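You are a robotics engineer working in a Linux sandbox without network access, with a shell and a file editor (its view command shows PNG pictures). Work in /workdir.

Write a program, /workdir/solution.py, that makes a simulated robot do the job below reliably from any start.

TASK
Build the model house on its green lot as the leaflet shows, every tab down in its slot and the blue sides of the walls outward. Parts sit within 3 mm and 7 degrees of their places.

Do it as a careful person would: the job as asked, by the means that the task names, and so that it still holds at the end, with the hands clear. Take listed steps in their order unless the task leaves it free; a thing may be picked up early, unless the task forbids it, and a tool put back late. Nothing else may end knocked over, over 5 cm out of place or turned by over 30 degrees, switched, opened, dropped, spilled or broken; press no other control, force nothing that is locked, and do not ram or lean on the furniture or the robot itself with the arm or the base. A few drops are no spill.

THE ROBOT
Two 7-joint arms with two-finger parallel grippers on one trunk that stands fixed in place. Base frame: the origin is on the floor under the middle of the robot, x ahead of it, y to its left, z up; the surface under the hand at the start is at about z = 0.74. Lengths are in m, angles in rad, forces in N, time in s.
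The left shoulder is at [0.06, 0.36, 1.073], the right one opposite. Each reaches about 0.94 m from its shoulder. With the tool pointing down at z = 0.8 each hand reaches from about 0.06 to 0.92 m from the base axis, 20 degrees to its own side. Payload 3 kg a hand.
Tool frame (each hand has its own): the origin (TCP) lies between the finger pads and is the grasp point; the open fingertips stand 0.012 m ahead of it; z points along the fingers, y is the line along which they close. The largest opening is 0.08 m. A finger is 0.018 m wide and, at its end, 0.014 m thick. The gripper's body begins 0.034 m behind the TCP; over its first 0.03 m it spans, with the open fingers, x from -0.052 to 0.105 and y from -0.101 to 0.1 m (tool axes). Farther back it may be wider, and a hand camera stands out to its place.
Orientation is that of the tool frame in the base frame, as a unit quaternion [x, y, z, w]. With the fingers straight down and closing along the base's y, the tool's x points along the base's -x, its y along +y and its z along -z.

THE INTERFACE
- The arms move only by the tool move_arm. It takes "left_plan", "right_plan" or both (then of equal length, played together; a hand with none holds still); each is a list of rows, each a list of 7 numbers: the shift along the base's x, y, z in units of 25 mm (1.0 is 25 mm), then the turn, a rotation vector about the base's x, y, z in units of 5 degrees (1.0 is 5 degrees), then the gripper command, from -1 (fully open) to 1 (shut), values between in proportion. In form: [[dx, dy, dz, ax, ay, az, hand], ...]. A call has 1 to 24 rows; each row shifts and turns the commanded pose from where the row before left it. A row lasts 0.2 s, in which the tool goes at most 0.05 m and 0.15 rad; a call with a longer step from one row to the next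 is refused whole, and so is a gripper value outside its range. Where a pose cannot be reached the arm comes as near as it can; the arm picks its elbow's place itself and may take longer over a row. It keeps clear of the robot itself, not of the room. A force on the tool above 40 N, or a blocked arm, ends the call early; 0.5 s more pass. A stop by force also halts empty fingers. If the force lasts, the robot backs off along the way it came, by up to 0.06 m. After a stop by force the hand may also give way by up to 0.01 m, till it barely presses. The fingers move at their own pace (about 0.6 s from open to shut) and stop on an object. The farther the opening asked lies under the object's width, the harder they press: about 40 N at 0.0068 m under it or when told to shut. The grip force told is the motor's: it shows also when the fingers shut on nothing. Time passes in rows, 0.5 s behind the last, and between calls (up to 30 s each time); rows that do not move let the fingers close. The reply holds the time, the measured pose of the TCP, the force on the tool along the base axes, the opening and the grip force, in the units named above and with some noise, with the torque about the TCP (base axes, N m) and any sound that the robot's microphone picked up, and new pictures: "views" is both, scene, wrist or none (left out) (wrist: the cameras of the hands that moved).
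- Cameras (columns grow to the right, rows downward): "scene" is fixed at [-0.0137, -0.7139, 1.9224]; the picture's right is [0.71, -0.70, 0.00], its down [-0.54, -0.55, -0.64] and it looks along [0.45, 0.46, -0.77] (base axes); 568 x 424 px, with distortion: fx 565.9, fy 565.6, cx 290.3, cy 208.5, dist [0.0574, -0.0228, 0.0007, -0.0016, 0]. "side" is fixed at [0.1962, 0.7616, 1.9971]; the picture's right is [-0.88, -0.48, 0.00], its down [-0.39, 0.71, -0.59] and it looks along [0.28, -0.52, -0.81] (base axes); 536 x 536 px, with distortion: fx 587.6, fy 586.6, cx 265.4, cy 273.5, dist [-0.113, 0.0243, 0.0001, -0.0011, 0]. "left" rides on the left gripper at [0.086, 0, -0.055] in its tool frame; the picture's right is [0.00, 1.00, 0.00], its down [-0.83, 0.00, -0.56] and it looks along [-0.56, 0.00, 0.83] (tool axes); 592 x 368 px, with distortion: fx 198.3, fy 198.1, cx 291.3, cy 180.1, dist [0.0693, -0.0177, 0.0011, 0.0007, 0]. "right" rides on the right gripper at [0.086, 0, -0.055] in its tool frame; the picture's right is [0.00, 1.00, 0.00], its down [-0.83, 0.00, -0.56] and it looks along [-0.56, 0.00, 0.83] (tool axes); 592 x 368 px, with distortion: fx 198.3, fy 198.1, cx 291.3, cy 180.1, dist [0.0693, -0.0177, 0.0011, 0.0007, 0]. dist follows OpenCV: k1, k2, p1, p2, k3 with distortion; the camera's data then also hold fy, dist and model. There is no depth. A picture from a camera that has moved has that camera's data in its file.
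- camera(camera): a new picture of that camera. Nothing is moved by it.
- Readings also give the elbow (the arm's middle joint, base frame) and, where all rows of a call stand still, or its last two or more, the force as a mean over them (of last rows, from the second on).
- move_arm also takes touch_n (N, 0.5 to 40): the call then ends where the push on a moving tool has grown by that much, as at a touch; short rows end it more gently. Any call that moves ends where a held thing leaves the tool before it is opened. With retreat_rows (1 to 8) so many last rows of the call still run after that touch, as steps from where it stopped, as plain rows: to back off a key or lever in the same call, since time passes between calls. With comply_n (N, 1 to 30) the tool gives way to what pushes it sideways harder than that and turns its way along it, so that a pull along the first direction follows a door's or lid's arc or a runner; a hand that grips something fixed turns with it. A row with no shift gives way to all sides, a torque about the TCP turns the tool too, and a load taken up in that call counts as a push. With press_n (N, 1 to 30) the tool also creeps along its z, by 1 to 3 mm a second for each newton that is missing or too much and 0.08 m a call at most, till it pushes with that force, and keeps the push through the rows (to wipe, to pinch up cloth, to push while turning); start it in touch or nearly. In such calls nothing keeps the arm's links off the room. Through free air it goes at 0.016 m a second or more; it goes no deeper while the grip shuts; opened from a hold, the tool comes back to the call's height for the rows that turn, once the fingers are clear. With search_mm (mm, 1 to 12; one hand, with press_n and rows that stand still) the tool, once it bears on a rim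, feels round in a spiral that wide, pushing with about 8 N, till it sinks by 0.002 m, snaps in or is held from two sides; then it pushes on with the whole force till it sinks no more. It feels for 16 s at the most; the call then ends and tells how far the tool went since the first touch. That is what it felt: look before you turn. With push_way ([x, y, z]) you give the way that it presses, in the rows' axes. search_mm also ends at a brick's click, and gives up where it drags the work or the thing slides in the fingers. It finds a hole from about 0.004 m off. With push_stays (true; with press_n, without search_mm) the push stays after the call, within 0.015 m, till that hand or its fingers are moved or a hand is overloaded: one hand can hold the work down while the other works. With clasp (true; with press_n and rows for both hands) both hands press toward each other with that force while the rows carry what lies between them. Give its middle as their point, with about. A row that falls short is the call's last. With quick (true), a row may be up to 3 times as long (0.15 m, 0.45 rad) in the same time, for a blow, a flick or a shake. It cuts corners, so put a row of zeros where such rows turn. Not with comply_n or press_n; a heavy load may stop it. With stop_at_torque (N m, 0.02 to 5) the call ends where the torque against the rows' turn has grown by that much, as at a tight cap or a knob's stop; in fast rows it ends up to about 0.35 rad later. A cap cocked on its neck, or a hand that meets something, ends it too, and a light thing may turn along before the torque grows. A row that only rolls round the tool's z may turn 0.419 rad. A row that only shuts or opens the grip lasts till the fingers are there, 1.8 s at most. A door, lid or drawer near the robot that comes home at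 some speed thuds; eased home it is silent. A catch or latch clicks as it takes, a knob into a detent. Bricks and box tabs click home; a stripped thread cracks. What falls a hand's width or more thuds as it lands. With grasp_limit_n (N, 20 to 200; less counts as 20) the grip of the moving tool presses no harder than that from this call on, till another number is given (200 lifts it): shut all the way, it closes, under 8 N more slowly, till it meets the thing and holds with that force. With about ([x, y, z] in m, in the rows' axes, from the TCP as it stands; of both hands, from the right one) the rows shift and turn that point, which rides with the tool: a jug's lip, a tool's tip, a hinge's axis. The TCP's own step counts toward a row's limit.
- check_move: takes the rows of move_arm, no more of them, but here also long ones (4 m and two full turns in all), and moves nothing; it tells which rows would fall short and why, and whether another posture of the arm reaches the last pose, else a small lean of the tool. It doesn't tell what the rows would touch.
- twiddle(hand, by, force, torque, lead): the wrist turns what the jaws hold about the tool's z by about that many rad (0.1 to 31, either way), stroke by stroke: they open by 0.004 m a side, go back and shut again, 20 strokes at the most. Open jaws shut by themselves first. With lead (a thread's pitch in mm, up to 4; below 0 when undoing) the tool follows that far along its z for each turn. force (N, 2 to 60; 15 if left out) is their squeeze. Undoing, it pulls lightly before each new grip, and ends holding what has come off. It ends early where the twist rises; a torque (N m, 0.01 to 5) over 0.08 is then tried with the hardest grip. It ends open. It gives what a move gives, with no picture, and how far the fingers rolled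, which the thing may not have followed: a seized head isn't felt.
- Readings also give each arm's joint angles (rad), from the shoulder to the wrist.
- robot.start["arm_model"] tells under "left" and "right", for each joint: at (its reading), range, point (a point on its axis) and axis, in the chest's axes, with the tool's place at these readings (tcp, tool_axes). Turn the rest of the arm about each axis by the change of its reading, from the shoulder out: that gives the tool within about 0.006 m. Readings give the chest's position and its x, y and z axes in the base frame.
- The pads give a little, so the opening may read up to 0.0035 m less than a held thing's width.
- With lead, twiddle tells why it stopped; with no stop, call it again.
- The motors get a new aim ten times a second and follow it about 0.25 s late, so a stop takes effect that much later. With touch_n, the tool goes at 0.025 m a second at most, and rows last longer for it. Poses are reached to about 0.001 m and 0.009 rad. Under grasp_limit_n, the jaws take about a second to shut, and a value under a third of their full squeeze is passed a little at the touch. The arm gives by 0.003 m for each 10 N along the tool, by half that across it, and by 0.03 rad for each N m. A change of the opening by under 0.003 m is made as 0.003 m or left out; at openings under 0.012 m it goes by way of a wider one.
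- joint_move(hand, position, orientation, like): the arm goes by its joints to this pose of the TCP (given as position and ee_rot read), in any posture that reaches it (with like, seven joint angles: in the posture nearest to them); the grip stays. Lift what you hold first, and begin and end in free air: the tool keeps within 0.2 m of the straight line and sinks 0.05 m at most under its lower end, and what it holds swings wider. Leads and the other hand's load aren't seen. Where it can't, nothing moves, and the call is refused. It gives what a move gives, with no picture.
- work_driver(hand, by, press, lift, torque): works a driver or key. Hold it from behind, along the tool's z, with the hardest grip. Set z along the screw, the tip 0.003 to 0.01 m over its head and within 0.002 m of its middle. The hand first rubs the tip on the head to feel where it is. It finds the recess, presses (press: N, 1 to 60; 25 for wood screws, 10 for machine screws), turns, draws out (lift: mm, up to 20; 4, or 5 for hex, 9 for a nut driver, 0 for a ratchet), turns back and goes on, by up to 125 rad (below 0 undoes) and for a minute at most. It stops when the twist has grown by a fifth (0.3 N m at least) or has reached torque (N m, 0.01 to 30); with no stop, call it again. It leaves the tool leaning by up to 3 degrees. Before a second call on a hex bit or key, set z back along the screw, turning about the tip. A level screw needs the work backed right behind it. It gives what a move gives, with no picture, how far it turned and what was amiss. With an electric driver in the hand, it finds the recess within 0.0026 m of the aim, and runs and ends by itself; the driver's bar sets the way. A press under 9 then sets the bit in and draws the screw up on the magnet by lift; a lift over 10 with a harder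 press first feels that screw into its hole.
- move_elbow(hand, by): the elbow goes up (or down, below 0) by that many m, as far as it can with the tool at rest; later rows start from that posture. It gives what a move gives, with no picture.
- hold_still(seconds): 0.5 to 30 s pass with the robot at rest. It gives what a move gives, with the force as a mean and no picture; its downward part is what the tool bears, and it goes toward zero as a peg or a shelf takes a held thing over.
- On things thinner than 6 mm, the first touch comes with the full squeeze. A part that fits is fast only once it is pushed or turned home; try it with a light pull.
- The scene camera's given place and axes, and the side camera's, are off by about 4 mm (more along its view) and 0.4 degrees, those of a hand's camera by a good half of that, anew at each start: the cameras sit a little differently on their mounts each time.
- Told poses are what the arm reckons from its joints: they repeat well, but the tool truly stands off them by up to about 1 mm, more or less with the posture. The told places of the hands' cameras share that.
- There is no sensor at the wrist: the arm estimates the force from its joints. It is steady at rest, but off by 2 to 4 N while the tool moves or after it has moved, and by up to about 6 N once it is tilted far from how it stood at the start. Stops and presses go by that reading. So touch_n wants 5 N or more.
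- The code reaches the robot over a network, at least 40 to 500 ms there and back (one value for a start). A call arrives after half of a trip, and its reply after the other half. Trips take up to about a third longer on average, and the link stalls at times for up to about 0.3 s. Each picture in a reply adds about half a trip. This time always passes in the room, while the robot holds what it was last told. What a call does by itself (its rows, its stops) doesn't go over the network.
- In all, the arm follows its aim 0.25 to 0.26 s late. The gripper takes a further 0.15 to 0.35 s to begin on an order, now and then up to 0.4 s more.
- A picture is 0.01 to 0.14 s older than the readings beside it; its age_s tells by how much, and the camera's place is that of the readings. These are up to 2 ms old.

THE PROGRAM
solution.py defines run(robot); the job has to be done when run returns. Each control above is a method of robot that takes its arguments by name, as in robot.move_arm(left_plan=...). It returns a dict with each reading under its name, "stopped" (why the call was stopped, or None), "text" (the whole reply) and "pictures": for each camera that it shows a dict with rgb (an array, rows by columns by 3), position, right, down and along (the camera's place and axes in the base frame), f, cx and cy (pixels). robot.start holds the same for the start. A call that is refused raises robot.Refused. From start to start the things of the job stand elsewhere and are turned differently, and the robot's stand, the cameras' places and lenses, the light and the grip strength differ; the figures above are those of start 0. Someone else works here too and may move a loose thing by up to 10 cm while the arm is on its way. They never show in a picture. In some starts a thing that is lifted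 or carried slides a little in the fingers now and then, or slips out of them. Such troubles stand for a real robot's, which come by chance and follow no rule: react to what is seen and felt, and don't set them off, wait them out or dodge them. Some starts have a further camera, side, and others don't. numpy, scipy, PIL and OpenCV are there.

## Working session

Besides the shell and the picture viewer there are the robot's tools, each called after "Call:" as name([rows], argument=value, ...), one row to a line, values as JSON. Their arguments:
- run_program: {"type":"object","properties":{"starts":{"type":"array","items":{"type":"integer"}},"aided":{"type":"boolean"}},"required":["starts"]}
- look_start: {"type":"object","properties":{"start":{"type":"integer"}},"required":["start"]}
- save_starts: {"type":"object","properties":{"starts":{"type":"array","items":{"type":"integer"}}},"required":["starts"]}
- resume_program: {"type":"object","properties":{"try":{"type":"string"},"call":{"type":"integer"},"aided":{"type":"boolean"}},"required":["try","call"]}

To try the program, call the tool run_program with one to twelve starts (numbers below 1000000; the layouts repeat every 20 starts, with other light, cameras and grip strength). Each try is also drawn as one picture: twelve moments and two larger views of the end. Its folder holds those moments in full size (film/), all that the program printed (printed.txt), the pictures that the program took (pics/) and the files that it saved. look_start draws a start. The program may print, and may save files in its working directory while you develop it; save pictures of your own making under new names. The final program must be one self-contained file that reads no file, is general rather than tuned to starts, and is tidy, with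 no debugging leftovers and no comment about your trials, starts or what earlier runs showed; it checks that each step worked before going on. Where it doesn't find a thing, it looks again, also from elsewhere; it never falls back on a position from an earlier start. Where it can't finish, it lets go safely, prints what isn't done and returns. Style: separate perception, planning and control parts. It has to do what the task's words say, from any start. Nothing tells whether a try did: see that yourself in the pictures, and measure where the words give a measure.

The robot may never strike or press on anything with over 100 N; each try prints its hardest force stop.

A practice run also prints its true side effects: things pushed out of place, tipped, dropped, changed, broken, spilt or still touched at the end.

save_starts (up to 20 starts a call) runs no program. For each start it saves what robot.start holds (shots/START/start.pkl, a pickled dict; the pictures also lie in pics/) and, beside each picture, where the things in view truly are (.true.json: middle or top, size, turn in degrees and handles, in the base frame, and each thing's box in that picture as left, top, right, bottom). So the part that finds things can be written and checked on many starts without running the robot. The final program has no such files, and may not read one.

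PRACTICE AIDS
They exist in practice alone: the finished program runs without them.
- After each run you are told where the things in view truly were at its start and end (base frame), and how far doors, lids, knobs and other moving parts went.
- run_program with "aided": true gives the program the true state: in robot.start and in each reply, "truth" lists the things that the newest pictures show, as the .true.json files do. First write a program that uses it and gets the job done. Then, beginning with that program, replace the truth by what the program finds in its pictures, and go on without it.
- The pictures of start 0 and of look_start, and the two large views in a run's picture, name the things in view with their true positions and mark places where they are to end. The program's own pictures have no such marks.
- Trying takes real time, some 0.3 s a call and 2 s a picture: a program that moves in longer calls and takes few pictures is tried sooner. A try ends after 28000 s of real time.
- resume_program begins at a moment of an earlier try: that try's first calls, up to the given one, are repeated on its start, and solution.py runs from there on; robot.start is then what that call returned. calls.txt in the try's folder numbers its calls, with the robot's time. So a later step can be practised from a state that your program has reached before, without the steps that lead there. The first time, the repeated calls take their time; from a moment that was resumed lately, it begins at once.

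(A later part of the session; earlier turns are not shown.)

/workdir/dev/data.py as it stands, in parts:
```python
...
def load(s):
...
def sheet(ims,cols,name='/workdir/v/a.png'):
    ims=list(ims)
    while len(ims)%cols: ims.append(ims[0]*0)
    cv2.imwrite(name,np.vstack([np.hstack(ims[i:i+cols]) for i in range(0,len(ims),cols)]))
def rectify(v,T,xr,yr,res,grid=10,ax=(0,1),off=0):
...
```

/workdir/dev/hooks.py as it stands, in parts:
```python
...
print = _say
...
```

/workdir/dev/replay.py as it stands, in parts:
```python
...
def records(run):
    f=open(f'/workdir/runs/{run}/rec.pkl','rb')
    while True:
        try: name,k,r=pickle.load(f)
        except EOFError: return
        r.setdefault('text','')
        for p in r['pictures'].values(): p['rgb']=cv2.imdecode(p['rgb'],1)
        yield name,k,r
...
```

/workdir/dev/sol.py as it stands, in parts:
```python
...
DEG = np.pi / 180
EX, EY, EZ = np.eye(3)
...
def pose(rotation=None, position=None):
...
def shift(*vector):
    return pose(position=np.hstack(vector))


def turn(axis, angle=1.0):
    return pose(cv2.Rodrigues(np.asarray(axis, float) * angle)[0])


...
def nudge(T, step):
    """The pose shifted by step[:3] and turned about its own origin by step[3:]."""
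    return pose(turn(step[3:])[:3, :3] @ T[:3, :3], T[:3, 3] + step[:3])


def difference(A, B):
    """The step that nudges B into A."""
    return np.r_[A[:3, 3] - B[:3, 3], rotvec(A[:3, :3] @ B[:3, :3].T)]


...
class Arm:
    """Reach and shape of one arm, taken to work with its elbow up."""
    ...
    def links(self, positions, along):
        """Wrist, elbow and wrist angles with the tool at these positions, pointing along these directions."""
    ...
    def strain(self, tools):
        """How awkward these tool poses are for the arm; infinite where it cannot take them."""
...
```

View /workdir/runs/010_start3/film.png

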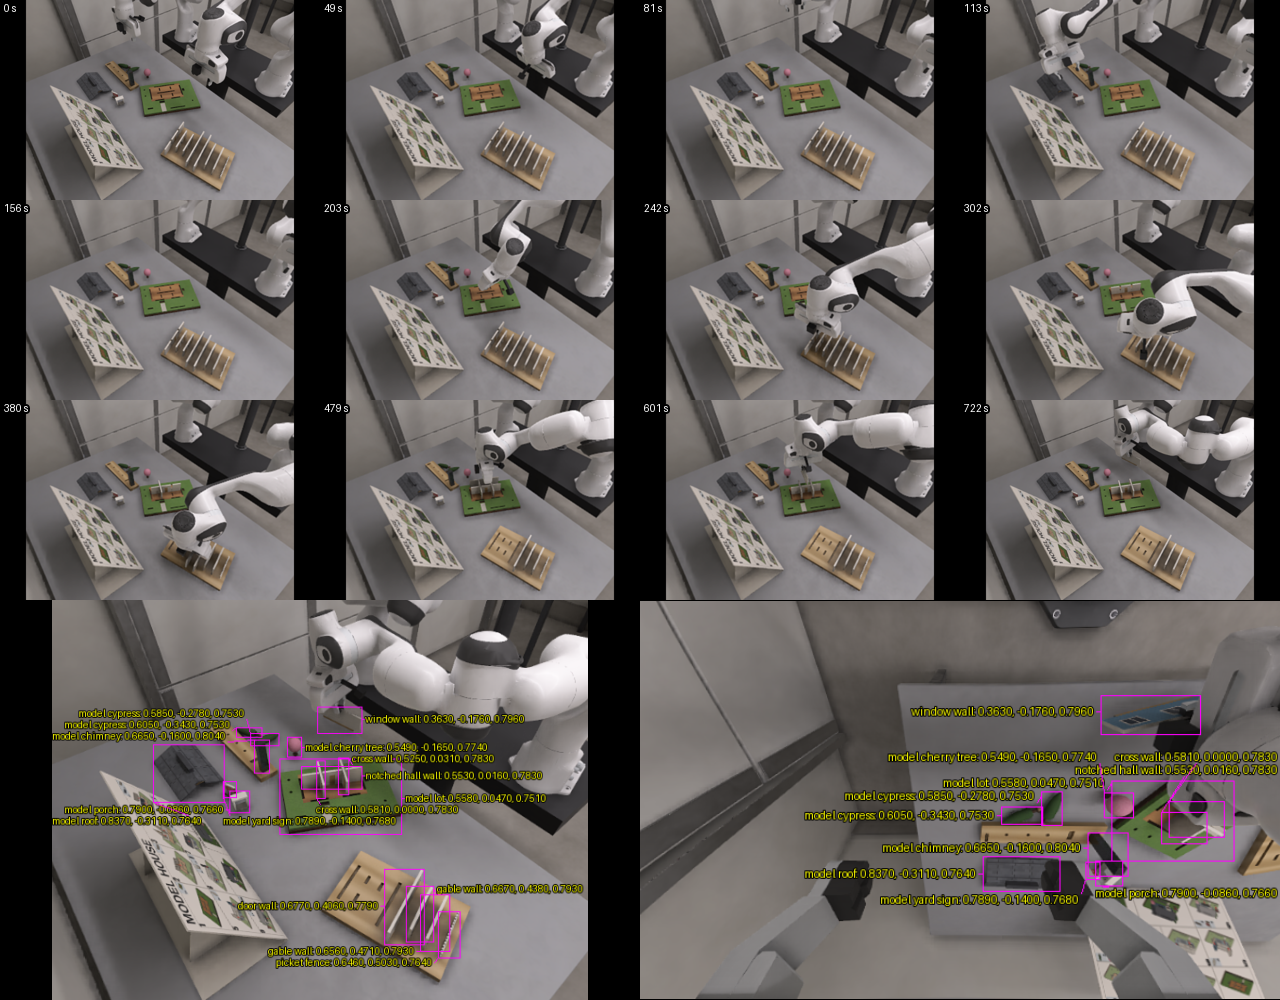

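```bash
cd /workdir/dev; cat > t10.py <<'EOF'
from replay import *
from sol import *
np.set_printoptions(precision=2,suppress=True,linewidth=170)
def tool_of(rd,h): return pose(Rotation.from_quat(rd[h+'_ee_rot']).as_matrix(),rd[h+'_position'])
it=records(sys.argv[1]); r0=next(it)[2]; arms={h:Arm(h,r0) for h in('left','right')}; last=r0
for n,(name,k,r) in enumerate(it,1):
    if name!='move_arm': continue
    for h,a in arms.items():
        if h+'_plan' in k:
            aim=tool_of(last,h)
            for row in k[h+'_plan']: aim=nudge(aim,np.r_[np.array(row[:3])*.025,np.array(row[3:6])*5*DEG])
            T=tool_of(r,h); d=difference(T,aim); l=a.links(T[:3,3],T[:3,2]); e=(np.array(r[h+'_elbow'])-l.elbow)*1e3
            if int(sys.argv[2])<=n<=int(sys.argv[3]) and (np.linalg.norm(e)>float(sys.argv[4]) or np.linalg.norm(d[:3])>.004 and not r['stopped']):
                print(n,h[0],T[:3,3],T[:3,2],np.array(r[h+'_joint angles']),'elb',e.round(),'miss %.0f %.0f'%(np.linalg.norm(d[:3])*1e3,np.linalg.norm(d[3:])/DEG),'s%.1f'%a.strain(T))
    last=r
EOF
python t10.py 010_start3 0 256 70; tail -n +176 ../runs/010_start3/log.txt | grep -v absent | sed -n '40,75p' | cut -c1-170
```

```text
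17 r [0.28 0.18 0.94] [ 0.16  0.05 -0.99] [ 0.31  0.38  0.92  2.13 -0.65  0.76  1.39] elb [ 82. -30. -14.] miss 1 0 s0.2
19 r [0.32 0.13 0.93] [-0.1   0.36 -0.93] [-0.35  0.73  1.32  2.33 -0.85  0.52 -0.28] elb [ 176. -115.  -76.] miss 1 0 s0.5
21 r [0.3  0.22 0.89] [-0.19 -0.32 -0.93] [ 0.34  1.18  1.25  1.46 -0.91  1.62 -2.53] elb [ 155.  -64. -100.] miss 1 0 s0.2
23 r [0.28 0.22 0.89] [-0.   -0.37 -0.93] [ 0.41  1.17  1.26  1.48 -1.05  1.7  -2.95] elb [ 160.  -51. -101.] miss 1 0 s0.7
25 r [ 0.34 -0.34  1.05] [-0.   -0.08 -1.  ] [-2.05  1.23  2.35  2.78 -0.79  1.55 -0.45] elb [ 107. -251. -110.] miss 1 0 s0.7
26 r [ 0.36 -0.5   1.1 ] [ 0.  0. -1.] [-2.48  1.15  2.32  2.58 -0.73  1.55  0.27] elb [ -39. -272. -111.] miss 1 0 s0.2
27 l [0.44 0.22 1.06] [ 0.11  0.08 -0.99] [-0.32 -0.61  0.67  2.6   0.32  0.98  0.72] elb [ -39. -116.  -23.] miss 1 0 s0.2
27 r [ 0.44 -0.22  1.06] [ 0.11 -0.08 -0.99] [-2.06  0.59  2.5   2.58 -0.54  1.05  1.4 ] elb [  53. -104.  -20.] miss 1 0 s0.2
30 r [ 0.68 -0.22  1.06] [ 0.11 -0.08 -0.99] [-2.05 -0.34  2.2   1.85  0.21  1.    0.71] elb [-14.  68.  -9.] miss 0 0 s0.1
33 r [ 0.68 -0.51  1.06] [ 0.11 -0.08 -0.99] [-2.47 -0.35  2.15  1.86  0.3   0.97  0.17] elb [ 20.  73. -11.] miss 0 0 s0.1
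36 l [0.44 0.51 1.06] [ 0.11  0.08 -0.99] [-0.89 -0.56  0.5   2.63  0.3   0.9  -0.01] elb [ 36. -79. -10.] miss 1 0 s0.2
36 r [ 0.44 -0.51  1.06] [ 0.11 -0.08 -0.99] [-2.54  0.79  2.25  2.58 -0.74  1.1   0.79] elb [ -47. -187.  -57.] miss 0 1 s0.2
40 r [ 0.76 -0.08  0.94] [ 0.17  0.01 -0.99] [-2.21 -0.85  2.39  1.42  0.6   0.95  0.09] elb [-36.  90. -28.] miss 1 0 s0.1
42 r [ 0.79 -0.14  0.93] [-0.    0.37 -0.93] [-2.43 -0.94  2.36  1.26  1.06  1.26 -1.81] elb [-15.  85. -30.] miss 1 0 s0.2
46 r [ 0.36 -0.5   1.1 ] [ 0.  0. -1.] [-2.51  1.12  2.33  2.59 -0.71  1.53  0.25] elb [ -41. -264. -103.] miss 1 0 s0.2
47 l [ 0.27 -0.21  0.93] [ 0.14 -0.09 -0.99] [-0.74 -0.85  1.86  2.02  0.94  0.91  0.15] elb [-191.  -64.  -86.] miss 1 0 s0.2
49 l [ 0.32 -0.18  0.92] [-0.19 -0.32 -0.93] [-1.17 -0.46  2.2   2.12  1.04  0.82 -1.75] elb [-88. -50. -20.] miss 1 0 s0.3
53 l [ 0.27 -0.03  0.89] [ 0.12 -0.12 -0.99] [-0.51 -0.28  1.71  2.65  0.62  0.36 -0.13] elb [-89. -45. -15.] miss 1 0 s0.8
56 l [0.44 0.22 1.06] [ 0.11  0.08 -0.99] [-0.49 -0.71  0.83  2.59  0.47  1.03  0.6 ] elb [ -47. -159.  -42.] miss 1 0 s0.2
56 r [ 0.44 -0.22  1.06] [ 0.11 -0.07 -0.99] [-2.08  0.58  2.52  2.58 -0.52  1.05  1.39] elb [ 51. -99. -18.] miss 1 0 s0.2
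59 l [0.68 0.22 1.06] [ 0.11  0.08 -0.99] [-0.72  0.42  1.09  1.82 -0.54  1.09  1.18] elb [ 27.  88. -18.] miss 1 0 s0.1
62 l [0.68 0.51 1.06] [ 0.11  0.08 -0.99] [-1.19  0.39  1.07  1.85 -0.47  1.01  0.67] elb [-16.  85. -16.] miss 1 0 s0.1
62 r [ 0.67 -0.51  1.06] [ 0.11 -0.07 -0.99] [-2.47 -0.35  2.15  1.87  0.3   0.97  0.18] elb [ 20.  72. -11.] miss 1 0 s0.1
65 l [0.44 0.51 1.06] [ 0.11  0.08 -0.99] [-1.17 -0.67  0.75  2.61  0.52  0.97 -0.17] elb [  65. -130.  -32.] miss 0 0 s0.2
65 r [ 0.43 -0.51  1.06] [ 0.11 -0.08 -0.99] [-2.54  0.79  2.25  2.59 -0.74  1.1   0.8 ] elb [ -47. -188.  -59.] miss 0 0 s0.2
68 l [0.36 0.5  1.1 ] [-0. -0. -1.] [-0.98 -0.8   0.46  2.63  0.34  1.28 -0.75] elb [  64. -106.  -20.] miss 1 0 s0.1
69 r [ 0.76 -0.13  0.94] [ 0.16 -0.04 -0.99] [-2.22 -0.82  2.36  1.48  0.57  0.93  0.29] elb [-32.  97. -30.] miss 0 0 s0.1
71 r [ 0.79 -0.2   0.93] [ 0.    0.37 -0.93] [-2.47 -0.92  2.33  1.31  1.06  1.28 -1.89] elb [ -9.  92. -32.] miss 1 0 s0.1
73 r [ 0.36 -0.5   1.1 ] [ 0.  0. -1.] [-1.37 -1.02  0.74  2.61  0.62  1.44 -1.02] elb [142. 181. -73.] miss 1 0 s0.2
74 l [0.55 0.04 0.9 ] [ 0.17  0.   -0.99] [-1.43 -0.69  2.    2.14  0.83  0.71  0.05] elb [-100. -142.  -56.] miss 1 1 s0.3
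76 l [0.61 0.06 0.9 ] [-0.36 -0.1  -0.93] [-2.18 -0.74  2.47  1.57  0.67  1.37 -2.8 ] elb [-36. -80. -22.] miss 1 0 s0.1
78 l [0.57 0.09 0.9 ] [ 0.   -0.37 -0.93] [-1.85 -0.46  2.26  2.16  1.06  0.8  -1.9 ] elb [-40. -88. -19.] miss 0 0 s0.4
80 l [0.36 0.5  1.1 ] [ 0.  0. -1.] [-2.5   1.13  2.33  2.59 -0.71  1.53  0.25] elb [ -41.  265. -104.] miss 1 0 s0.2
81 r [0.55 0.04 0.9 ] [ 0.16  0.04 -0.99] [-1.29 -1.23  1.73  1.91  1.33  1.16 -0.27] elb [-160.  183. -161.] miss 1 0 s0.2
83 r [0.61 0.02 0.9 ] [-0.32  0.18 -0.93] [-1.88 -1.02  2.07  1.47  1.13  1.53 -2.6 ] elb [-67. 121. -64.] miss 1 0 s0.1
85 r [0.56 0.12 0.9 ] [-0.31 -0.2  -0.93] [-1.89 -1.14  2.18  1.04  0.83  1.7  -3.27] elb [-58.  66. -42.] miss 1 0 s0.3
87 r [ 0.37 -0.46  1.09] [-0.02 -0.01 -1.  ] [-1.52 -1.28  0.89  2.59  0.82  1.64 -1.39] elb [ 187.  246. -152.] miss 0 0 s0.2
88 r [ 0.36 -0.5   1.1 ] [-0.  0. -1.] [-1.65 -1.26  0.86  2.57  0.81  1.66 -1.23] elb [ 218.  218. -146.] miss 1 0 s0.2
89 l [0.7  0.27 0.92] [ 0.17 -0.04 -0.99] [-0.84  0.78  1.08  1.91 -0.92  0.84  0.43] elb [ 20. 164. -59.] miss 0 0 s0.2
91 l [0.73 0.3  0.91] [-0.26 -0.26 -0.93] [-0.76  1.26  1.32  1.35 -0.84  1.51 -1.88] elb [   8.  161. -108.] miss 1 0 s0.1
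93 l [0.72 0.28 0.85] [ 0.01 -0.01 -1.  ] [-0.62  0.88  0.87  1.72 -0.81  0.93  0.9 ] elb [ 12. 140. -47.] miss 1 0 s0.1
95 l [0.72 0.28 0.8 ] [ 0.   -0.01 -1.  ] [-0.58  0.96  0.82  1.7  -0.86  0.89  0.93] elb [ 10. 142. -49.] miss 1 0 s0.1
96 l [0.72 0.28 0.8 ] [-0.   -0.02 -1.  ] [-0.58  0.96  0.82  1.69 -0.85  0.89  0.92] elb [  9. 142. -49.] miss 0 0 s0.1
97 l [0.72 0.28 0.82] [-0.   -0.02 -1.  ] [-0.59  0.94  0.84  1.7  -0.84  0.91  0.91] elb [ 10. 142. -49.] miss 1 0 s0.1
98 l [0.55 0.01 0.83] [-0. -0. -1.] [-0.33  0.89  1.02  1.95 -0.99  0.91  0.73] elb [ 95. 154. -69.] miss 1 0 s0.2
100 l [0.55 0.02 0.81] [-0.01  0.01 -1.  ] [-0.3   0.92  0.97  1.94 -1.02  0.89  0.73] elb [ 92. 155. -69.] miss 2 1 s0.2
101 l [0.55 0.02 0.81] [-0.01  0.01 -1.  ] [-0.3   0.92  0.97  1.94 -1.02  0.89  0.73] elb [ 93. 155. -69.] miss 0 0 s0.2
102 l [0.55 0.02 0.82] [-0.01  0.01 -1.  ] [-0.31  0.9   0.99  1.95 -0.99  0.9   0.72] elb [ 93. 154. -69.] miss 2 0 s0.2
103 l [0.55 0.01 0.85] [-0.01  0.01 -1.  ] [-0.35  0.85  1.04  1.96 -0.93  0.94  0.69] elb [ 95. 148. -66.] miss 0 0 s0.1
105 l [0.36 0.5  1.1 ] [ 0. -0. -1.] [-2.42  1.22  2.29  2.58 -0.78  1.61  0.32] elb [ -34.  294. -131.] miss 1 0 s0.2
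106 r [0.55 0.02 0.85] [-0. -0. -1.] [-1.37 -1.41  1.71  1.85  1.45  1.4  -1.37] elb [-163.  184. -193.] miss 1 0 s0.1
107 r [0.55 0.02 0.83] [-0. -0. -1.] [-1.38 -1.42  1.75  1.84  1.47  1.36 -1.37] elb [-169.  178. -191.] miss 6 0 s0.1
108 r [0.55 0.02 0.87] [ 0.  0. -1.] [-1.37 -1.37  1.68  1.86  1.41  1.41 -1.37] elb [-155.  190. -189.] miss 0 0 s0.1
109 r [0.54 0.01 0.92] [ 0.    0.17 -0.99] [-1.32 -1.26  1.62  1.96  1.47  1.42 -1.71] elb [-141.  204. -178.] miss 1 0 s0.1
111 r [0.57 0.03 0.91] [-0.36 -0.09 -0.93] [-1.75 -1.2   1.84  1.37  1.09  1.78 -3.29] elb [-82. 133. -99.] miss 1 0 s0.2
113 r [ 0.36 -0.5   1.1 ] [ 0.01 -0.   -1.  ] [-1.79 -1.41  0.89  2.55  0.91  1.79 -1.32] elb [ 261.  221. -191.] miss 1 0 s0.2
114 r [ 0.36 -0.5   1.1 ] [ 0.01 -0.   -1.  ] [-1.79 -1.41  0.89  2.55  0.91  1.79 -1.33] elb [ 260.  221. -191.] miss 1 0 s0.2
115 l [0.7  0.31 0.91] [ 0.16 -0.05 -0.99] [-1.01  0.95  1.25  1.92 -1.12  0.96  0.46] elb [ 13. 204. -98.] miss 1 0 s0.2
117 l [0.73 0.33 0.91] [-0.26 -0.27 -0.93] [-0.84  1.36  1.43  1.36 -0.97  1.59 -1.88] elb [   1.  170. -131.] miss 1 0 s0.1
119 l [0.72 0.32 0.85] [ 0.01 -0.02 -1.  ] [-0.79  1.02  1.05  1.7  -1.    1.04  0.93] elb [  4. 172. -77.] miss 0 0 s0.1
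121 l [0.72 0.31 0.8 ] [ 0.01 -0.01 -1.  ] [-0.74  1.07  0.97  1.68 -1.04  0.98  0.95] elb [ -1. 169. -74.] miss 0 0 s0.1
122 l [0.72 0.31 0.8 ] [ 0.01 -0.01 -1.  ] [-0.74  1.07  0.97  1.68 -1.04  0.98  0.95] elb [ -1. 169. -74.] miss 0 0 s0.1
123 l [0.72 0.31 0.82] [ 0.01 -0.01 -1.  ] [-0.76  1.06  1.    1.68 -1.04  1.01  0.95] elb [  0. 172. -77.] miss 0 0 s0.1
124 l [0.6  0.05 0.9 ] [ 0. -0. -1.] [-0.56  1.08  1.32  1.85 -1.14  1.22 -0.41] elb [ 106.  188. -121.] miss 1 0 s0.1
125 l [ 0.57 -0.02  0.87] [-0. -0. -1.] [-0.4   1.17  1.3   1.8  -1.22  1.24 -0.78] elb [ 124.  179. -131.] miss 1 0 s0.1
127 l [ 0.57 -0.01  0.85] [-0.   -0.01 -1.  ] [-0.4   1.19  1.27  1.81 -1.24  1.2  -0.77] elb [ 119.  184. -132.] miss 1 0 s0.1
128 l [ 0.57 -0.01  0.84] [-0.   -0.01 -1.  ] [-0.39  1.21  1.25  1.8  -1.27  1.19 -0.77] elb [ 117.  186. -133.] miss 8 0 s0.1
129 l [ 0.57 -0.01  0.87] [-0.   -0.01 -1.  ] [-0.41  1.16  1.3   1.81 -1.21  1.22 -0.78] elb [ 123.  180. -130.] miss 1 0 s0.1
130 l [ 0.57 -0.01  0.87] [ 0.01 -0.01 -1.  ] [-0.41  1.17  1.3   1.81 -1.22  1.22 -0.79] elb [ 123.  181. -132.] miss 0 0 s0.1
132 l [ 0.57 -0.01  0.85] [ 0.01 -0.01 -1.  ] [-0.4   1.19  1.26  1.81 -1.24  1.19 -0.79] elb [ 118.  183. -130.] miss 1 0 s0.1
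133 l [ 0.57 -0.01  0.83] [ 0.01 -0.01 -1.  ] [-0.39  1.22  1.23  1.8  -1.28  1.17 -0.78] elb [ 113.  187. -132.] miss 1 0 s0.1
134 l [ 0.57 -0.01  0.81] [ 0.   -0.01 -1.  ] [-0.37  1.24  1.2   1.79 -1.3   1.15 -0.78] elb [ 110.  189. -130.] miss 2 0 s0.1
135 l [ 0.57 -0.01  0.81] [ 0.   -0.01 -1.  ] [-0.37  1.24  1.2   1.79 -1.3   1.14 -0.77] elb [ 110.  189. -131.] miss 0 0 s0.1
136 l [ 0.57 -0.01  0.82] [ 0.   -0.01 -1.  ] [-0.38  1.22  1.22  1.8  -1.28  1.15 -0.78] elb [ 111.  188. -130.] miss 2 0 s0.1
137 l [ 0.57 -0.01  0.85] [ 0.   -0.01 -1.  ] [-0.4   1.17  1.26  1.81 -1.23  1.18 -0.79] elb [ 118.  182. -127.] miss 1 0 s0.1
139 l [ 0.57 -0.01  0.86] [ 0.   -0.01 -1.  ] [-0.41  1.18  1.28  1.81 -1.24  1.2  -0.79] elb [ 120.  183. -131.] miss 0 0 s0.1
140 l [0.71 0.37 0.91] [-0.18 -0.32 -0.93] [-1.    1.33  1.41  1.51 -0.93  1.45 -1.68] elb [ -17.  193. -143.] miss 1 0 s0.1
142 l [0.69 0.34 0.91] [ 0.17  0.01 -0.99] [-1.02  0.84  1.18  1.96 -1.06  0.89  0.67] elb [  3. 186. -75.] miss 1 0 s0.2
144 l [0.73 0.35 0.85] [-0.23 -0.1  -0.97] [-0.72  1.1   1.02  1.43 -0.78  1.33  0.7 ] elb [ -5. 142. -66.] miss 1 0 s0.0
146 l [0.72 0.35 0.81] [-0.24 -0.09 -0.97] [-0.71  1.13  0.96  1.47 -0.81  1.26  0.71] elb [ -9. 146. -67.] miss 1 1 s0.1
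147 l [0.72 0.35 0.81] [-0.25 -0.1  -0.96] [-0.71  1.14  0.97  1.47 -0.8   1.27  0.71] elb [ -9. 146. -67.] miss 0 1 s0.0
148 l [0.72 0.35 0.82] [-0.24 -0.1  -0.97] [-0.71  1.11  0.98  1.47 -0.78  1.28  0.71] elb [ -7. 145. -66.] miss 0 0 s0.0
149 l [0.56 0.09 0.9 ] [ 0.04  0.15 -0.99] [-0.63  0.94  1.33  2.03 -1.15  1.25 -0.26] elb [ 110.  182. -104.] miss 1 0 s0.1
150 l [0.51 0.01 0.87] [ 0.12  0.22 -0.97] [-0.4   0.98  1.28  2.   -1.26  1.31 -0.6 ] elb [ 136.  161. -106.] miss 1 0 s0.1
152 l [0.51 0.01 0.85] [ 0.12  0.23 -0.96] [-0.38  1.01  1.25  2.   -1.31  1.31 -0.59] elb [ 133.  166. -107.] miss 1 1 s0.2
153 l [0.51 0.01 0.83] [ 0.13  0.23 -0.96] [-0.36  1.03  1.2   2.   -1.34  1.27 -0.58] elb [ 128.  168. -107.] miss 0 0 s0.2
154 l [0.51 0.01 0.81] [ 0.13  0.24 -0.96] [-0.33  1.05  1.16  1.99 -1.36  1.25 -0.56] elb [ 124.  168. -105.] miss 3 0 s0.2
155 l [0.51 0.01 0.81] [ 0.14  0.23 -0.96] [-0.33  1.05  1.16  1.99 -1.36  1.25 -0.56] elb [ 124.  168. -104.] miss 0 0 s0.2
156 l [0.51 0.01 0.82] [ 0.13  0.23 -0.97] [-0.34  1.04  1.18  1.99 -1.35  1.26 -0.56] elb [ 126.  167. -105.] miss 4 1 s0.2
157 l [0.51 0.   0.85] [ 0.13  0.23 -0.97] [-0.35  0.99  1.23  2.   -1.29  1.28 -0.58] elb [ 133.  158. -103.] miss 0 0 s0.2
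159 l [0.55 0.01 0.92] [-0.33  0.18 -0.93] [-0.34  1.26  1.44  1.56 -1.02  1.75 -2.48] elb [ 120.  157. -140.] miss 1 0 s0.2
161 l [0.52 0.03 0.92] [ 0.17 -0.04 -0.98] [-0.61  0.65  1.28  2.21 -1.02  0.81  1.04] elb [101. 141. -57.] miss 1 0 s0.3
162 l [0.52 0.03 0.92] [ 0.17 -0.04 -0.98] [-0.61  0.65  1.28  2.21 -1.02  0.82  1.04] elb [101. 141. -57.] miss 0 0 s0.3
164 l [0.68 0.38 0.92] [ 0.15 -0.08 -0.99] [-1.17  0.88  1.24  1.98 -0.99  0.89  0.02] elb [-12. 201. -87.] miss 1 0 s0.2
166 l [0.72 0.39 0.91] [-0.32 -0.19 -0.93] [-0.88  1.27  1.35  1.33 -0.92  1.67 -2.23] elb [  -9.  159. -109.] miss 1 0 s0.1
168 l [0.69 0.37 0.86] [ 0.01 -0.01 -1.  ] [-0.91  0.85  0.99  1.87 -0.89  0.92  0.82] elb [-10. 162. -59.] miss 1 0 s0.1
170 l [0.69 0.38 0.81] [-0.   -0.01 -1.  ] [-0.86  0.93  0.92  1.84 -0.94  0.89  0.84] elb [-15. 165. -62.] miss 2 0 s0.1
171 l [0.69 0.38 0.81] [-0.   -0.01 -1.  ] [-0.86  0.93  0.92  1.84 -0.94  0.89  0.84] elb [-15. 165. -62.] miss 0 0 s0.1
172 l [0.69 0.38 0.83] [-0.   -0.01 -1.  ] [-0.87  0.9   0.94  1.85 -0.92  0.9   0.83] elb [-13. 164. -60.] miss 1 0 s0.1
173 l [ 0.54 -0.    0.91] [ 0.  0. -1.] [-0.42  0.83  1.2   1.97 -0.92  1.04  0.8 ] elb [111. 147. -73.] miss 2 0 s0.1
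174 l [ 0.52 -0.04  0.84] [ 0.01 -0.   -1.  ] [-0.25  0.93  1.06  1.92 -1.02  0.96  0.83] elb [115. 147. -77.] miss 1 0 s0.1
176 l [ 0.53 -0.03  0.83] [ 0.  0. -1.] [-0.26  0.95  1.04  1.92 -1.05  0.95  0.81] elb [110. 152. -79.] miss 6 1 s0.2
177 l [ 0.53 -0.03  0.84] [ 0.01  0.01 -1.  ] [-0.27  0.92  1.06  1.93 -1.03  0.96  0.81] elb [111. 150. -77.] miss 0 0 s0.1
178 l [ 0.52 -0.04  0.84] [ 0.02  0.01 -1.  ] [-0.24  0.92  1.06  1.92 -1.03  0.96  0.84] elb [115. 145. -76.] miss 1 0 s0.1
180 l [ 0.53 -0.03  0.82] [ 0.02  0.01 -1.  ] [-0.23  0.94  1.01  1.92 -1.06  0.93  0.84] elb [108. 148. -74.] miss 1 0 s0.2
181 l [ 0.53 -0.03  0.82] [ 0.02  0.01 -1.  ] [-0.23  0.94  1.01  1.92 -1.06  0.93  0.83] elb [109. 148. -74.] miss 2 0 s0.2
182 l [ 0.53 -0.03  0.82] [ 0.02  0.01 -1.  ] [-0.23  0.94  1.01  1.92 -1.06  0.93  0.83] elb [109. 148. -74.] miss 0 0 s0.2
183 l [ 0.53 -0.03  0.83] [ 0.02  0.01 -1.  ] [-0.24  0.92  1.03  1.92 -1.04  0.94  0.83] elb [109. 146. -73.] miss 2 0 s0.2
184 l [ 0.53 -0.03  0.86] [ 0.02  0.01 -1.  ] [-0.27  0.87  1.08  1.94 -0.98  0.98  0.8 ] elb [111. 141. -70.] miss 1 0 s0.1
186 l [ 0.53 -0.03  0.87] [ 0.02  0.01 -1.  ] [-0.28  0.85  1.09  1.94 -0.96  0.99  0.79] elb [111. 139. -69.] miss 0 0 s0.1
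187 l [ 0.53 -0.03  0.85] [ 0.01 -0.01 -1.  ] [-0.35  1.01  1.17  1.93 -1.12  1.05 -0.23] elb [ 124.  166. -100.] miss 1 0 s0.1
188 l [ 0.53 -0.03  0.83] [ 0.01 -0.01 -1.  ] [-0.32  1.03  1.13  1.92 -1.15  1.02 -0.21] elb [121. 168. -99.] miss 4 0 s0.1
189 l [ 0.53 -0.03  0.88] [ 0. -0. -1.] [-0.35  0.96  1.2   1.92 -1.06  1.08 -0.25] elb [125. 158. -95.] miss 1 0 s0.1
190 l [ 0.52 -0.03  0.92] [ 0.14 -0.08 -0.99] [-0.43  0.73  1.21  2.07 -1.    0.85  0.81] elb [114. 136. -64.] miss 1 0 s0.2
192 l [ 0.56 -0.05  0.92] [-0.32  0.19 -0.93] [-0.13  1.26  1.37  1.36 -0.99  1.76 -2.48] elb [ 108.  122. -113.] miss 1 0 s0.2
194 l [ 0.56 -0.05  0.92] [-0.32  0.19 -0.93] [-0.12  1.26  1.37  1.35 -0.99  1.76 -2.48] elb [ 107.  121. -111.] miss 1 0 s0.2
196 l [ 0.52 -0.03  0.92] [ 0.15 -0.09 -0.99] [-0.42  0.73  1.2   2.07 -1.    0.84  0.82] elb [113. 135. -62.] miss 1 0 s0.2
198 l [ 0.53 -0.03  0.86] [-0. -0. -1.] [-0.28  0.89  1.08  1.93 -0.97  0.97  0.78] elb [111. 144. -74.] miss 1 0 s0.1
200 l [ 0.53 -0.03  0.81] [-0.01  0.   -1.  ] [-0.22  0.95  0.99  1.9  -1.02  0.92  0.8 ] elb [106. 149. -73.] miss 1 0 s0.2
201 l [ 0.53 -0.03  0.81] [-0.01  0.   -1.  ] [-0.22  0.95  0.99  1.9  -1.02  0.92  0.8 ] elb [106. 149. -73.] miss 0 0 s0.2
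202 l [ 0.53 -0.03  0.82] [-0.01  0.   -1.  ] [-0.24  0.94  1.02  1.91 -1.01  0.94  0.8 ] elb [108. 149. -75.] miss 1 0 s0.1
203 l [ 0.52 -0.04  0.89] [-0.01 -0.   -1.  ] [-0.38  1.08  1.31  1.9  -1.15  1.2  -1.09] elb [ 141.  169. -123.] miss 1 1 s0.1
204 l [ 0.52 -0.04  0.83] [-0. -0. -1.] [-0.37  1.24  1.29  1.88 -1.32  1.22 -2.21] elb [ 139.  188. -148.] miss 0 0 s0.3
206 l [ 0.52 -0.04  0.84] [ 0.03 -0.02 -1.  ] [-0.39  1.21  1.3   1.91 -1.33  1.18 -2.2 ] elb [ 141.  189. -146.] miss 0 0 s0.3
208 l [ 0.53 -0.03  0.83] [-0.01 -0.01 -1.  ] [-0.39  1.24  1.28  1.89 -1.32  1.2  -2.24] elb [ 134.  194. -148.] miss 1 0 s0.3
209 l [ 0.53 -0.03  0.82] [-0.   -0.01 -1.  ] [-0.39  1.24  1.27  1.89 -1.33  1.19 -2.23] elb [ 133.  194. -148.] miss 2 0 s0.3
210 l [ 0.53 -0.03  0.82] [-0.   -0.01 -1.  ] [-0.39  1.24  1.27  1.89 -1.33  1.19 -2.23] elb [ 133.  194. -148.] miss 0 0 s0.3
211 l [ 0.53 -0.03  0.83] [-0.   -0.01 -1.  ] [-0.4   1.23  1.29  1.89 -1.31  1.2  -2.24] elb [ 135.  192. -147.] miss 1 0 s0.3
212 l [ 0.53 -0.03  0.87] [-0.   -0.01 -1.  ] [-0.42  1.18  1.34  1.9  -1.26  1.23 -2.25] elb [ 142.  186. -145.] miss 1 0 s0.3
214 l [ 0.53 -0.03  0.87] [-0.   -0.01 -1.  ] [-0.43  1.19  1.36  1.9  -1.26  1.25 -2.25] elb [ 144.  185. -147.] miss 0 0 s0.3
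215 l [ 0.53 -0.03  0.85] [ 0.  0. -1.] [-0.34  1.01  1.18  1.91 -1.11  1.07 -0.24] elb [ 124.  164. -100.] miss 1 0 s0.1
216 l [ 0.53 -0.03  0.83] [ 0.  0. -1.] [-0.31  1.04  1.13  1.9  -1.14  1.03 -0.23] elb [120. 167. -99.] miss 3 0 s0.1
217 l [ 0.53 -0.03  0.88] [ 0.  0. -1.] [-0.36  0.98  1.22  1.91 -1.07  1.1  -0.25] elb [127. 159. -98.] miss 2 0 s0.1
218 l [ 0.52 -0.03  0.92] [ 0.15 -0.08 -0.99] [-0.43  0.74  1.22  2.06 -1.02  0.87  0.82] elb [116. 137. -65.] miss 1 0 s0.2
220 l [ 0.56 -0.05  0.92] [-0.32  0.19 -0.93] [-0.12  1.27  1.38  1.35 -1.    1.76 -2.48] elb [ 107.  122. -114.] miss 1 0 s0.2
222 l [ 0.56 -0.05  0.92] [-0.32  0.19 -0.93] [-0.12  1.27  1.38  1.34 -1.    1.76 -2.48] elb [ 108.  121. -113.] miss 1 0 s0.2
224 l [ 0.53 -0.03  0.92] [ 0.13  0.01 -0.99] [-0.32  0.71  1.16  1.99 -0.95  0.96  1.04] elb [108. 121. -55.] miss 1 0 s0.1
225 l [ 0.52 -0.03  0.93] [ 0.17  0.   -0.99] [-0.31  0.64  1.11  2.03 -0.94  0.88  1.33] elb [ 99. 110. -45.] miss 1 0 s0.2
227 l [ 0.53 -0.03  0.86] [ 0.01  0.   -1.  ] [-0.39  1.14  1.3   1.9  -1.24  1.19 -1.97] elb [ 140.  180. -133.] miss 2 0 s0.2
228 l [ 0.53 -0.03  0.86] [-0. -0. -1.] [-0.4   1.18  1.31  1.89 -1.26  1.22 -2.25] elb [ 139.  184. -140.] miss 1 0 s0.3
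230 l [ 0.53 -0.03  0.81] [-0. -0. -1.] [-0.37  1.23  1.24  1.88 -1.32  1.17 -2.23] elb [ 131.  192. -141.] miss 1 0 s0.3
231 l [ 0.53 -0.03  0.81] [-0. -0. -1.] [-0.37  1.23  1.24  1.88 -1.32  1.17 -2.23] elb [ 130.  192. -141.] miss 1 0 s0.3
232 l [ 0.53 -0.03  0.81] [-0.  0. -1.] [-0.37  1.23  1.24  1.88 -1.32  1.17 -2.23] elb [ 130.  192. -141.] miss 1 0 s0.3
233 l [ 0.53 -0.03  0.83] [-0. -0. -1.] [-0.37  1.22  1.26  1.88 -1.3   1.18 -2.24] elb [ 133.  189. -141.] miss 2 0 s0.3
234 l [ 0.52 -0.04  0.89] [-0. -0. -1.] [-0.35  0.99  1.24  1.9  -1.07  1.12 -0.65] elb [ 132.  158. -101.] miss 1 0 s0.1
235 l [ 0.52 -0.05  0.83] [-0. -0. -1.] [-0.18  0.89  0.99  1.9  -0.95  0.91  0.79] elb [106. 134. -64.] miss 1 0 s0.1
236 l [ 0.52 -0.05  0.83] [-0. -0. -1.] [-0.18  0.88  0.98  1.9  -0.95  0.91  0.8 ] elb [106. 134. -64.] miss 0 0 s0.1
238 l [ 0.52 -0.04  0.83] [-0.    0.01 -1.  ] [-0.18  0.9   0.98  1.9  -0.97  0.92  0.81] elb [107. 137. -66.] miss 2 0 s0.1
239 l [ 0.53 -0.03  0.82] [-0.    0.01 -1.  ] [-0.2   0.9   0.97  1.91 -0.97  0.91  0.79] elb [103. 140. -66.] miss 1 0 s0.1
240 l [ 0.53 -0.03  0.81] [-0.    0.01 -1.  ] [-0.19  0.91  0.96  1.91 -0.98  0.9   0.79] elb [102. 140. -66.] miss 2 0 s0.2
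241 l [ 0.53 -0.03  0.81] [-0.01  0.01 -1.  ] [-0.19  0.91  0.96  1.91 -0.98  0.9   0.79] elb [102. 140. -66.] miss 0 0 s0.2
242 l [ 0.53 -0.03  0.83] [-0.01  0.01 -1.  ] [-0.2   0.89  0.98  1.91 -0.96  0.91  0.78] elb [103. 139. -64.] miss 0 0 s0.1
243 l [ 0.53 -0.03  0.87] [-0.    0.01 -1.  ] [-0.26  0.84  1.05  1.93 -0.91  0.97  0.75] elb [106. 135. -65.] miss 1 0 s0.1
244 l [ 0.52 -0.03  0.93] [ 0.16 -0.05 -0.99] [-0.35  0.64  1.13  2.06 -0.92  0.83  1.05] elb [ 99. 114. -45.] miss 2 0 s0.2
246 l [ 0.56 -0.05  0.92] [-0.32  0.18 -0.93] [-0.11  1.24  1.36  1.34 -0.97  1.75 -2.49] elb [ 106.  119. -108.] miss 1 0 s0.2
247 l [ 0.56 -0.05  0.92] [-0.32  0.19 -0.93] [-0.12  1.24  1.36  1.34 -0.97  1.75 -2.49] elb [ 106.  119. -108.] miss 0 0 s0.2
249 l [ 0.54 -0.04  0.86] [-0.23  0.12 -0.97] [-0.09  0.93  0.97  1.66 -0.7   1.26  0.59] elb [ 91. 116. -57.] miss 2 0 s0.0
251 l [ 0.53 -0.03  0.82] [-0.24  0.13 -0.96] [-0.08  0.98  0.94  1.68 -0.74  1.21  0.61] elb [ 92. 124. -60.] miss 1 0 s0.0
252 l [ 0.53 -0.03  0.82] [-0.24  0.13 -0.96] [-0.08  0.98  0.94  1.68 -0.74  1.21  0.61] elb [ 92. 124. -61.] miss 1 0 s0.0
253 l [ 0.53 -0.03  0.82] [-0.24  0.13 -0.96] [-0.08  0.98  0.93  1.68 -0.74  1.21  0.62] elb [ 92. 124. -61.] miss 0 0 s0.0
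254 l [ 0.53 -0.03  0.83] [-0.24  0.13 -0.96] [-0.09  0.96  0.95  1.69 -0.73  1.22  0.61] elb [ 92. 122. -59.] miss 1 0 s0.0
255 l [ 0.52 -0.04  0.84] [-0.23  0.12 -0.97] [-0.08  0.93  0.96  1.7  -0.71  1.21  0.63] elb [ 95. 119. -58.] miss 0 0 s0.0
256 l [ 0.52 -0.04  0.84] [-0.23  0.12 -0.97] [-0.08  0.94  0.95  1.7  -0.71  1.2   0.63] elb [ 95. 119. -58.] miss 1 0 s0.0
 226   576   79  pick left tilt1 g[ 0.  0. 49.] o22
 226   576   79  pick_up window wall
 229   584   79   confirm True c2.4 e0.91 n2443 ok [ 0.5 -0.2  0.7] [-0.  -0.1 -0. ] ERR[-0.4 -0.8  1.6]
 231   592   79   feel left - left [ 0.  -1.7  0.7] [ 0.   0.  -0.1] F[ 1.3 -0.5  0.3] w22.2
 232   593   79   take w5.5 F[0.6 0.7 0.6]
 233   596   79   feel left - left [-0.4 -2.6  0.4] [-0.1  0.  -0.1] F[-0.2  0.1 -1.5] w5.3
 233   596   79  place left tilt1 k0 c0.2
 233   596   79  insert left
 235   606   79 SAY setback: the left hand could not reach its goal
 235   606   79 recover Setback('the left hand could not reach its goal')
 235   606   79 install window wall
 235   606   79  place left tilt1 k0 c0.2
 235   606   79  insert left
 237   607   80    fit_with_lot part c2.9 e0.94 n4276 ok lot c2.5 e0.91 n38891 ok dlot [-0.8  0.4 -0.1] [ 0.1 -0.2 -0.1] seat [  3.5 -17.1  21.4] [-0.4 -0.5  0.2] slack [
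 237   607   80   fit_in_hand True in tool [-0.2 -0.3  1.5] [ 0.4 -0.4 -0.1] ERR[-0.9 -0.   0.6]
 240   624   80   feel left - left [ 0.7 -1.9  2.7] [ 0.  -0.   0.2] F[-1.1 -1.1 -2.1] w5.3
 242   628   80 SAY setback: the left hand could not reach its goal
 242   628   80 recover Setback('the left hand could not reach its goal')
 242   628   80 install window wall
 242   628   80  locate window wall
 243   631   80 SAY setback: the left hand could not reach its goal
 243   631   80 recover Setback('the left hand could not reach its goal')
 243   631   80 install window wall
 243   631   80  locate window wall
 248   639   80   search window wall v2 c2.0 e0.87 n4021 ok at [526. -30. 787.] z[  0.   0. 100.] ERR[-2.  -0.3  1.9]
 248   639   80  pick left tilt15 g[ 0.  0. 49.] o22
 248   639   80  pick_up window wall
 250   646   81   confirm True c2.7 e0.93 n2326 ok [-0.3  0.4  0.1] [0.4 0.7 0. ] ERR[-2. -0.  2.]
 252   656   81   feel left - left [ 0.9 -2.4  4.4] [ 0.2  0.1 -0.1] F[-0.5  0.7  0.8] w21.8
 253   658   81   take w5.3 F[0.4 2.1 0.6]
 254   661   81   feel left - left [ 1.1 -2.6  4. ] [ 0.2  0.1 -0.1] F[ 0.5  0.2 -0.7] w5.3
 254   661   81  place left tilt15 k0 c0.2
 254   661   81  insert left
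 256   668   81 SAY setback: the left hand could not reach its goal
 256   668   81 recover Setback('the left hand could not reach its goal')
 256   668   81 install window wall
```

```bash
cd /workdir/dev; cat > t11.py <<'EOF'
from data import *
ims=[]
for s in range(12):
    eyes,V,things=load(s); T=shift(0,0,.74)
    im=np.hstack([rectify(V[i],T@turn(EZ,-np.pi/2),(a,b),(100,420),3,0) for i,a,b in ((1,-500,0),(0,0,500))]); 
    for x in (200,250,300,350): cv2.line(im,(0,int((420-x)/3)),(12,int((420-x)/3)),(0,0,255))
    ims.append(im)
sheet(ims,3)
EOF
python t11.py
```

```text
(no output)
```

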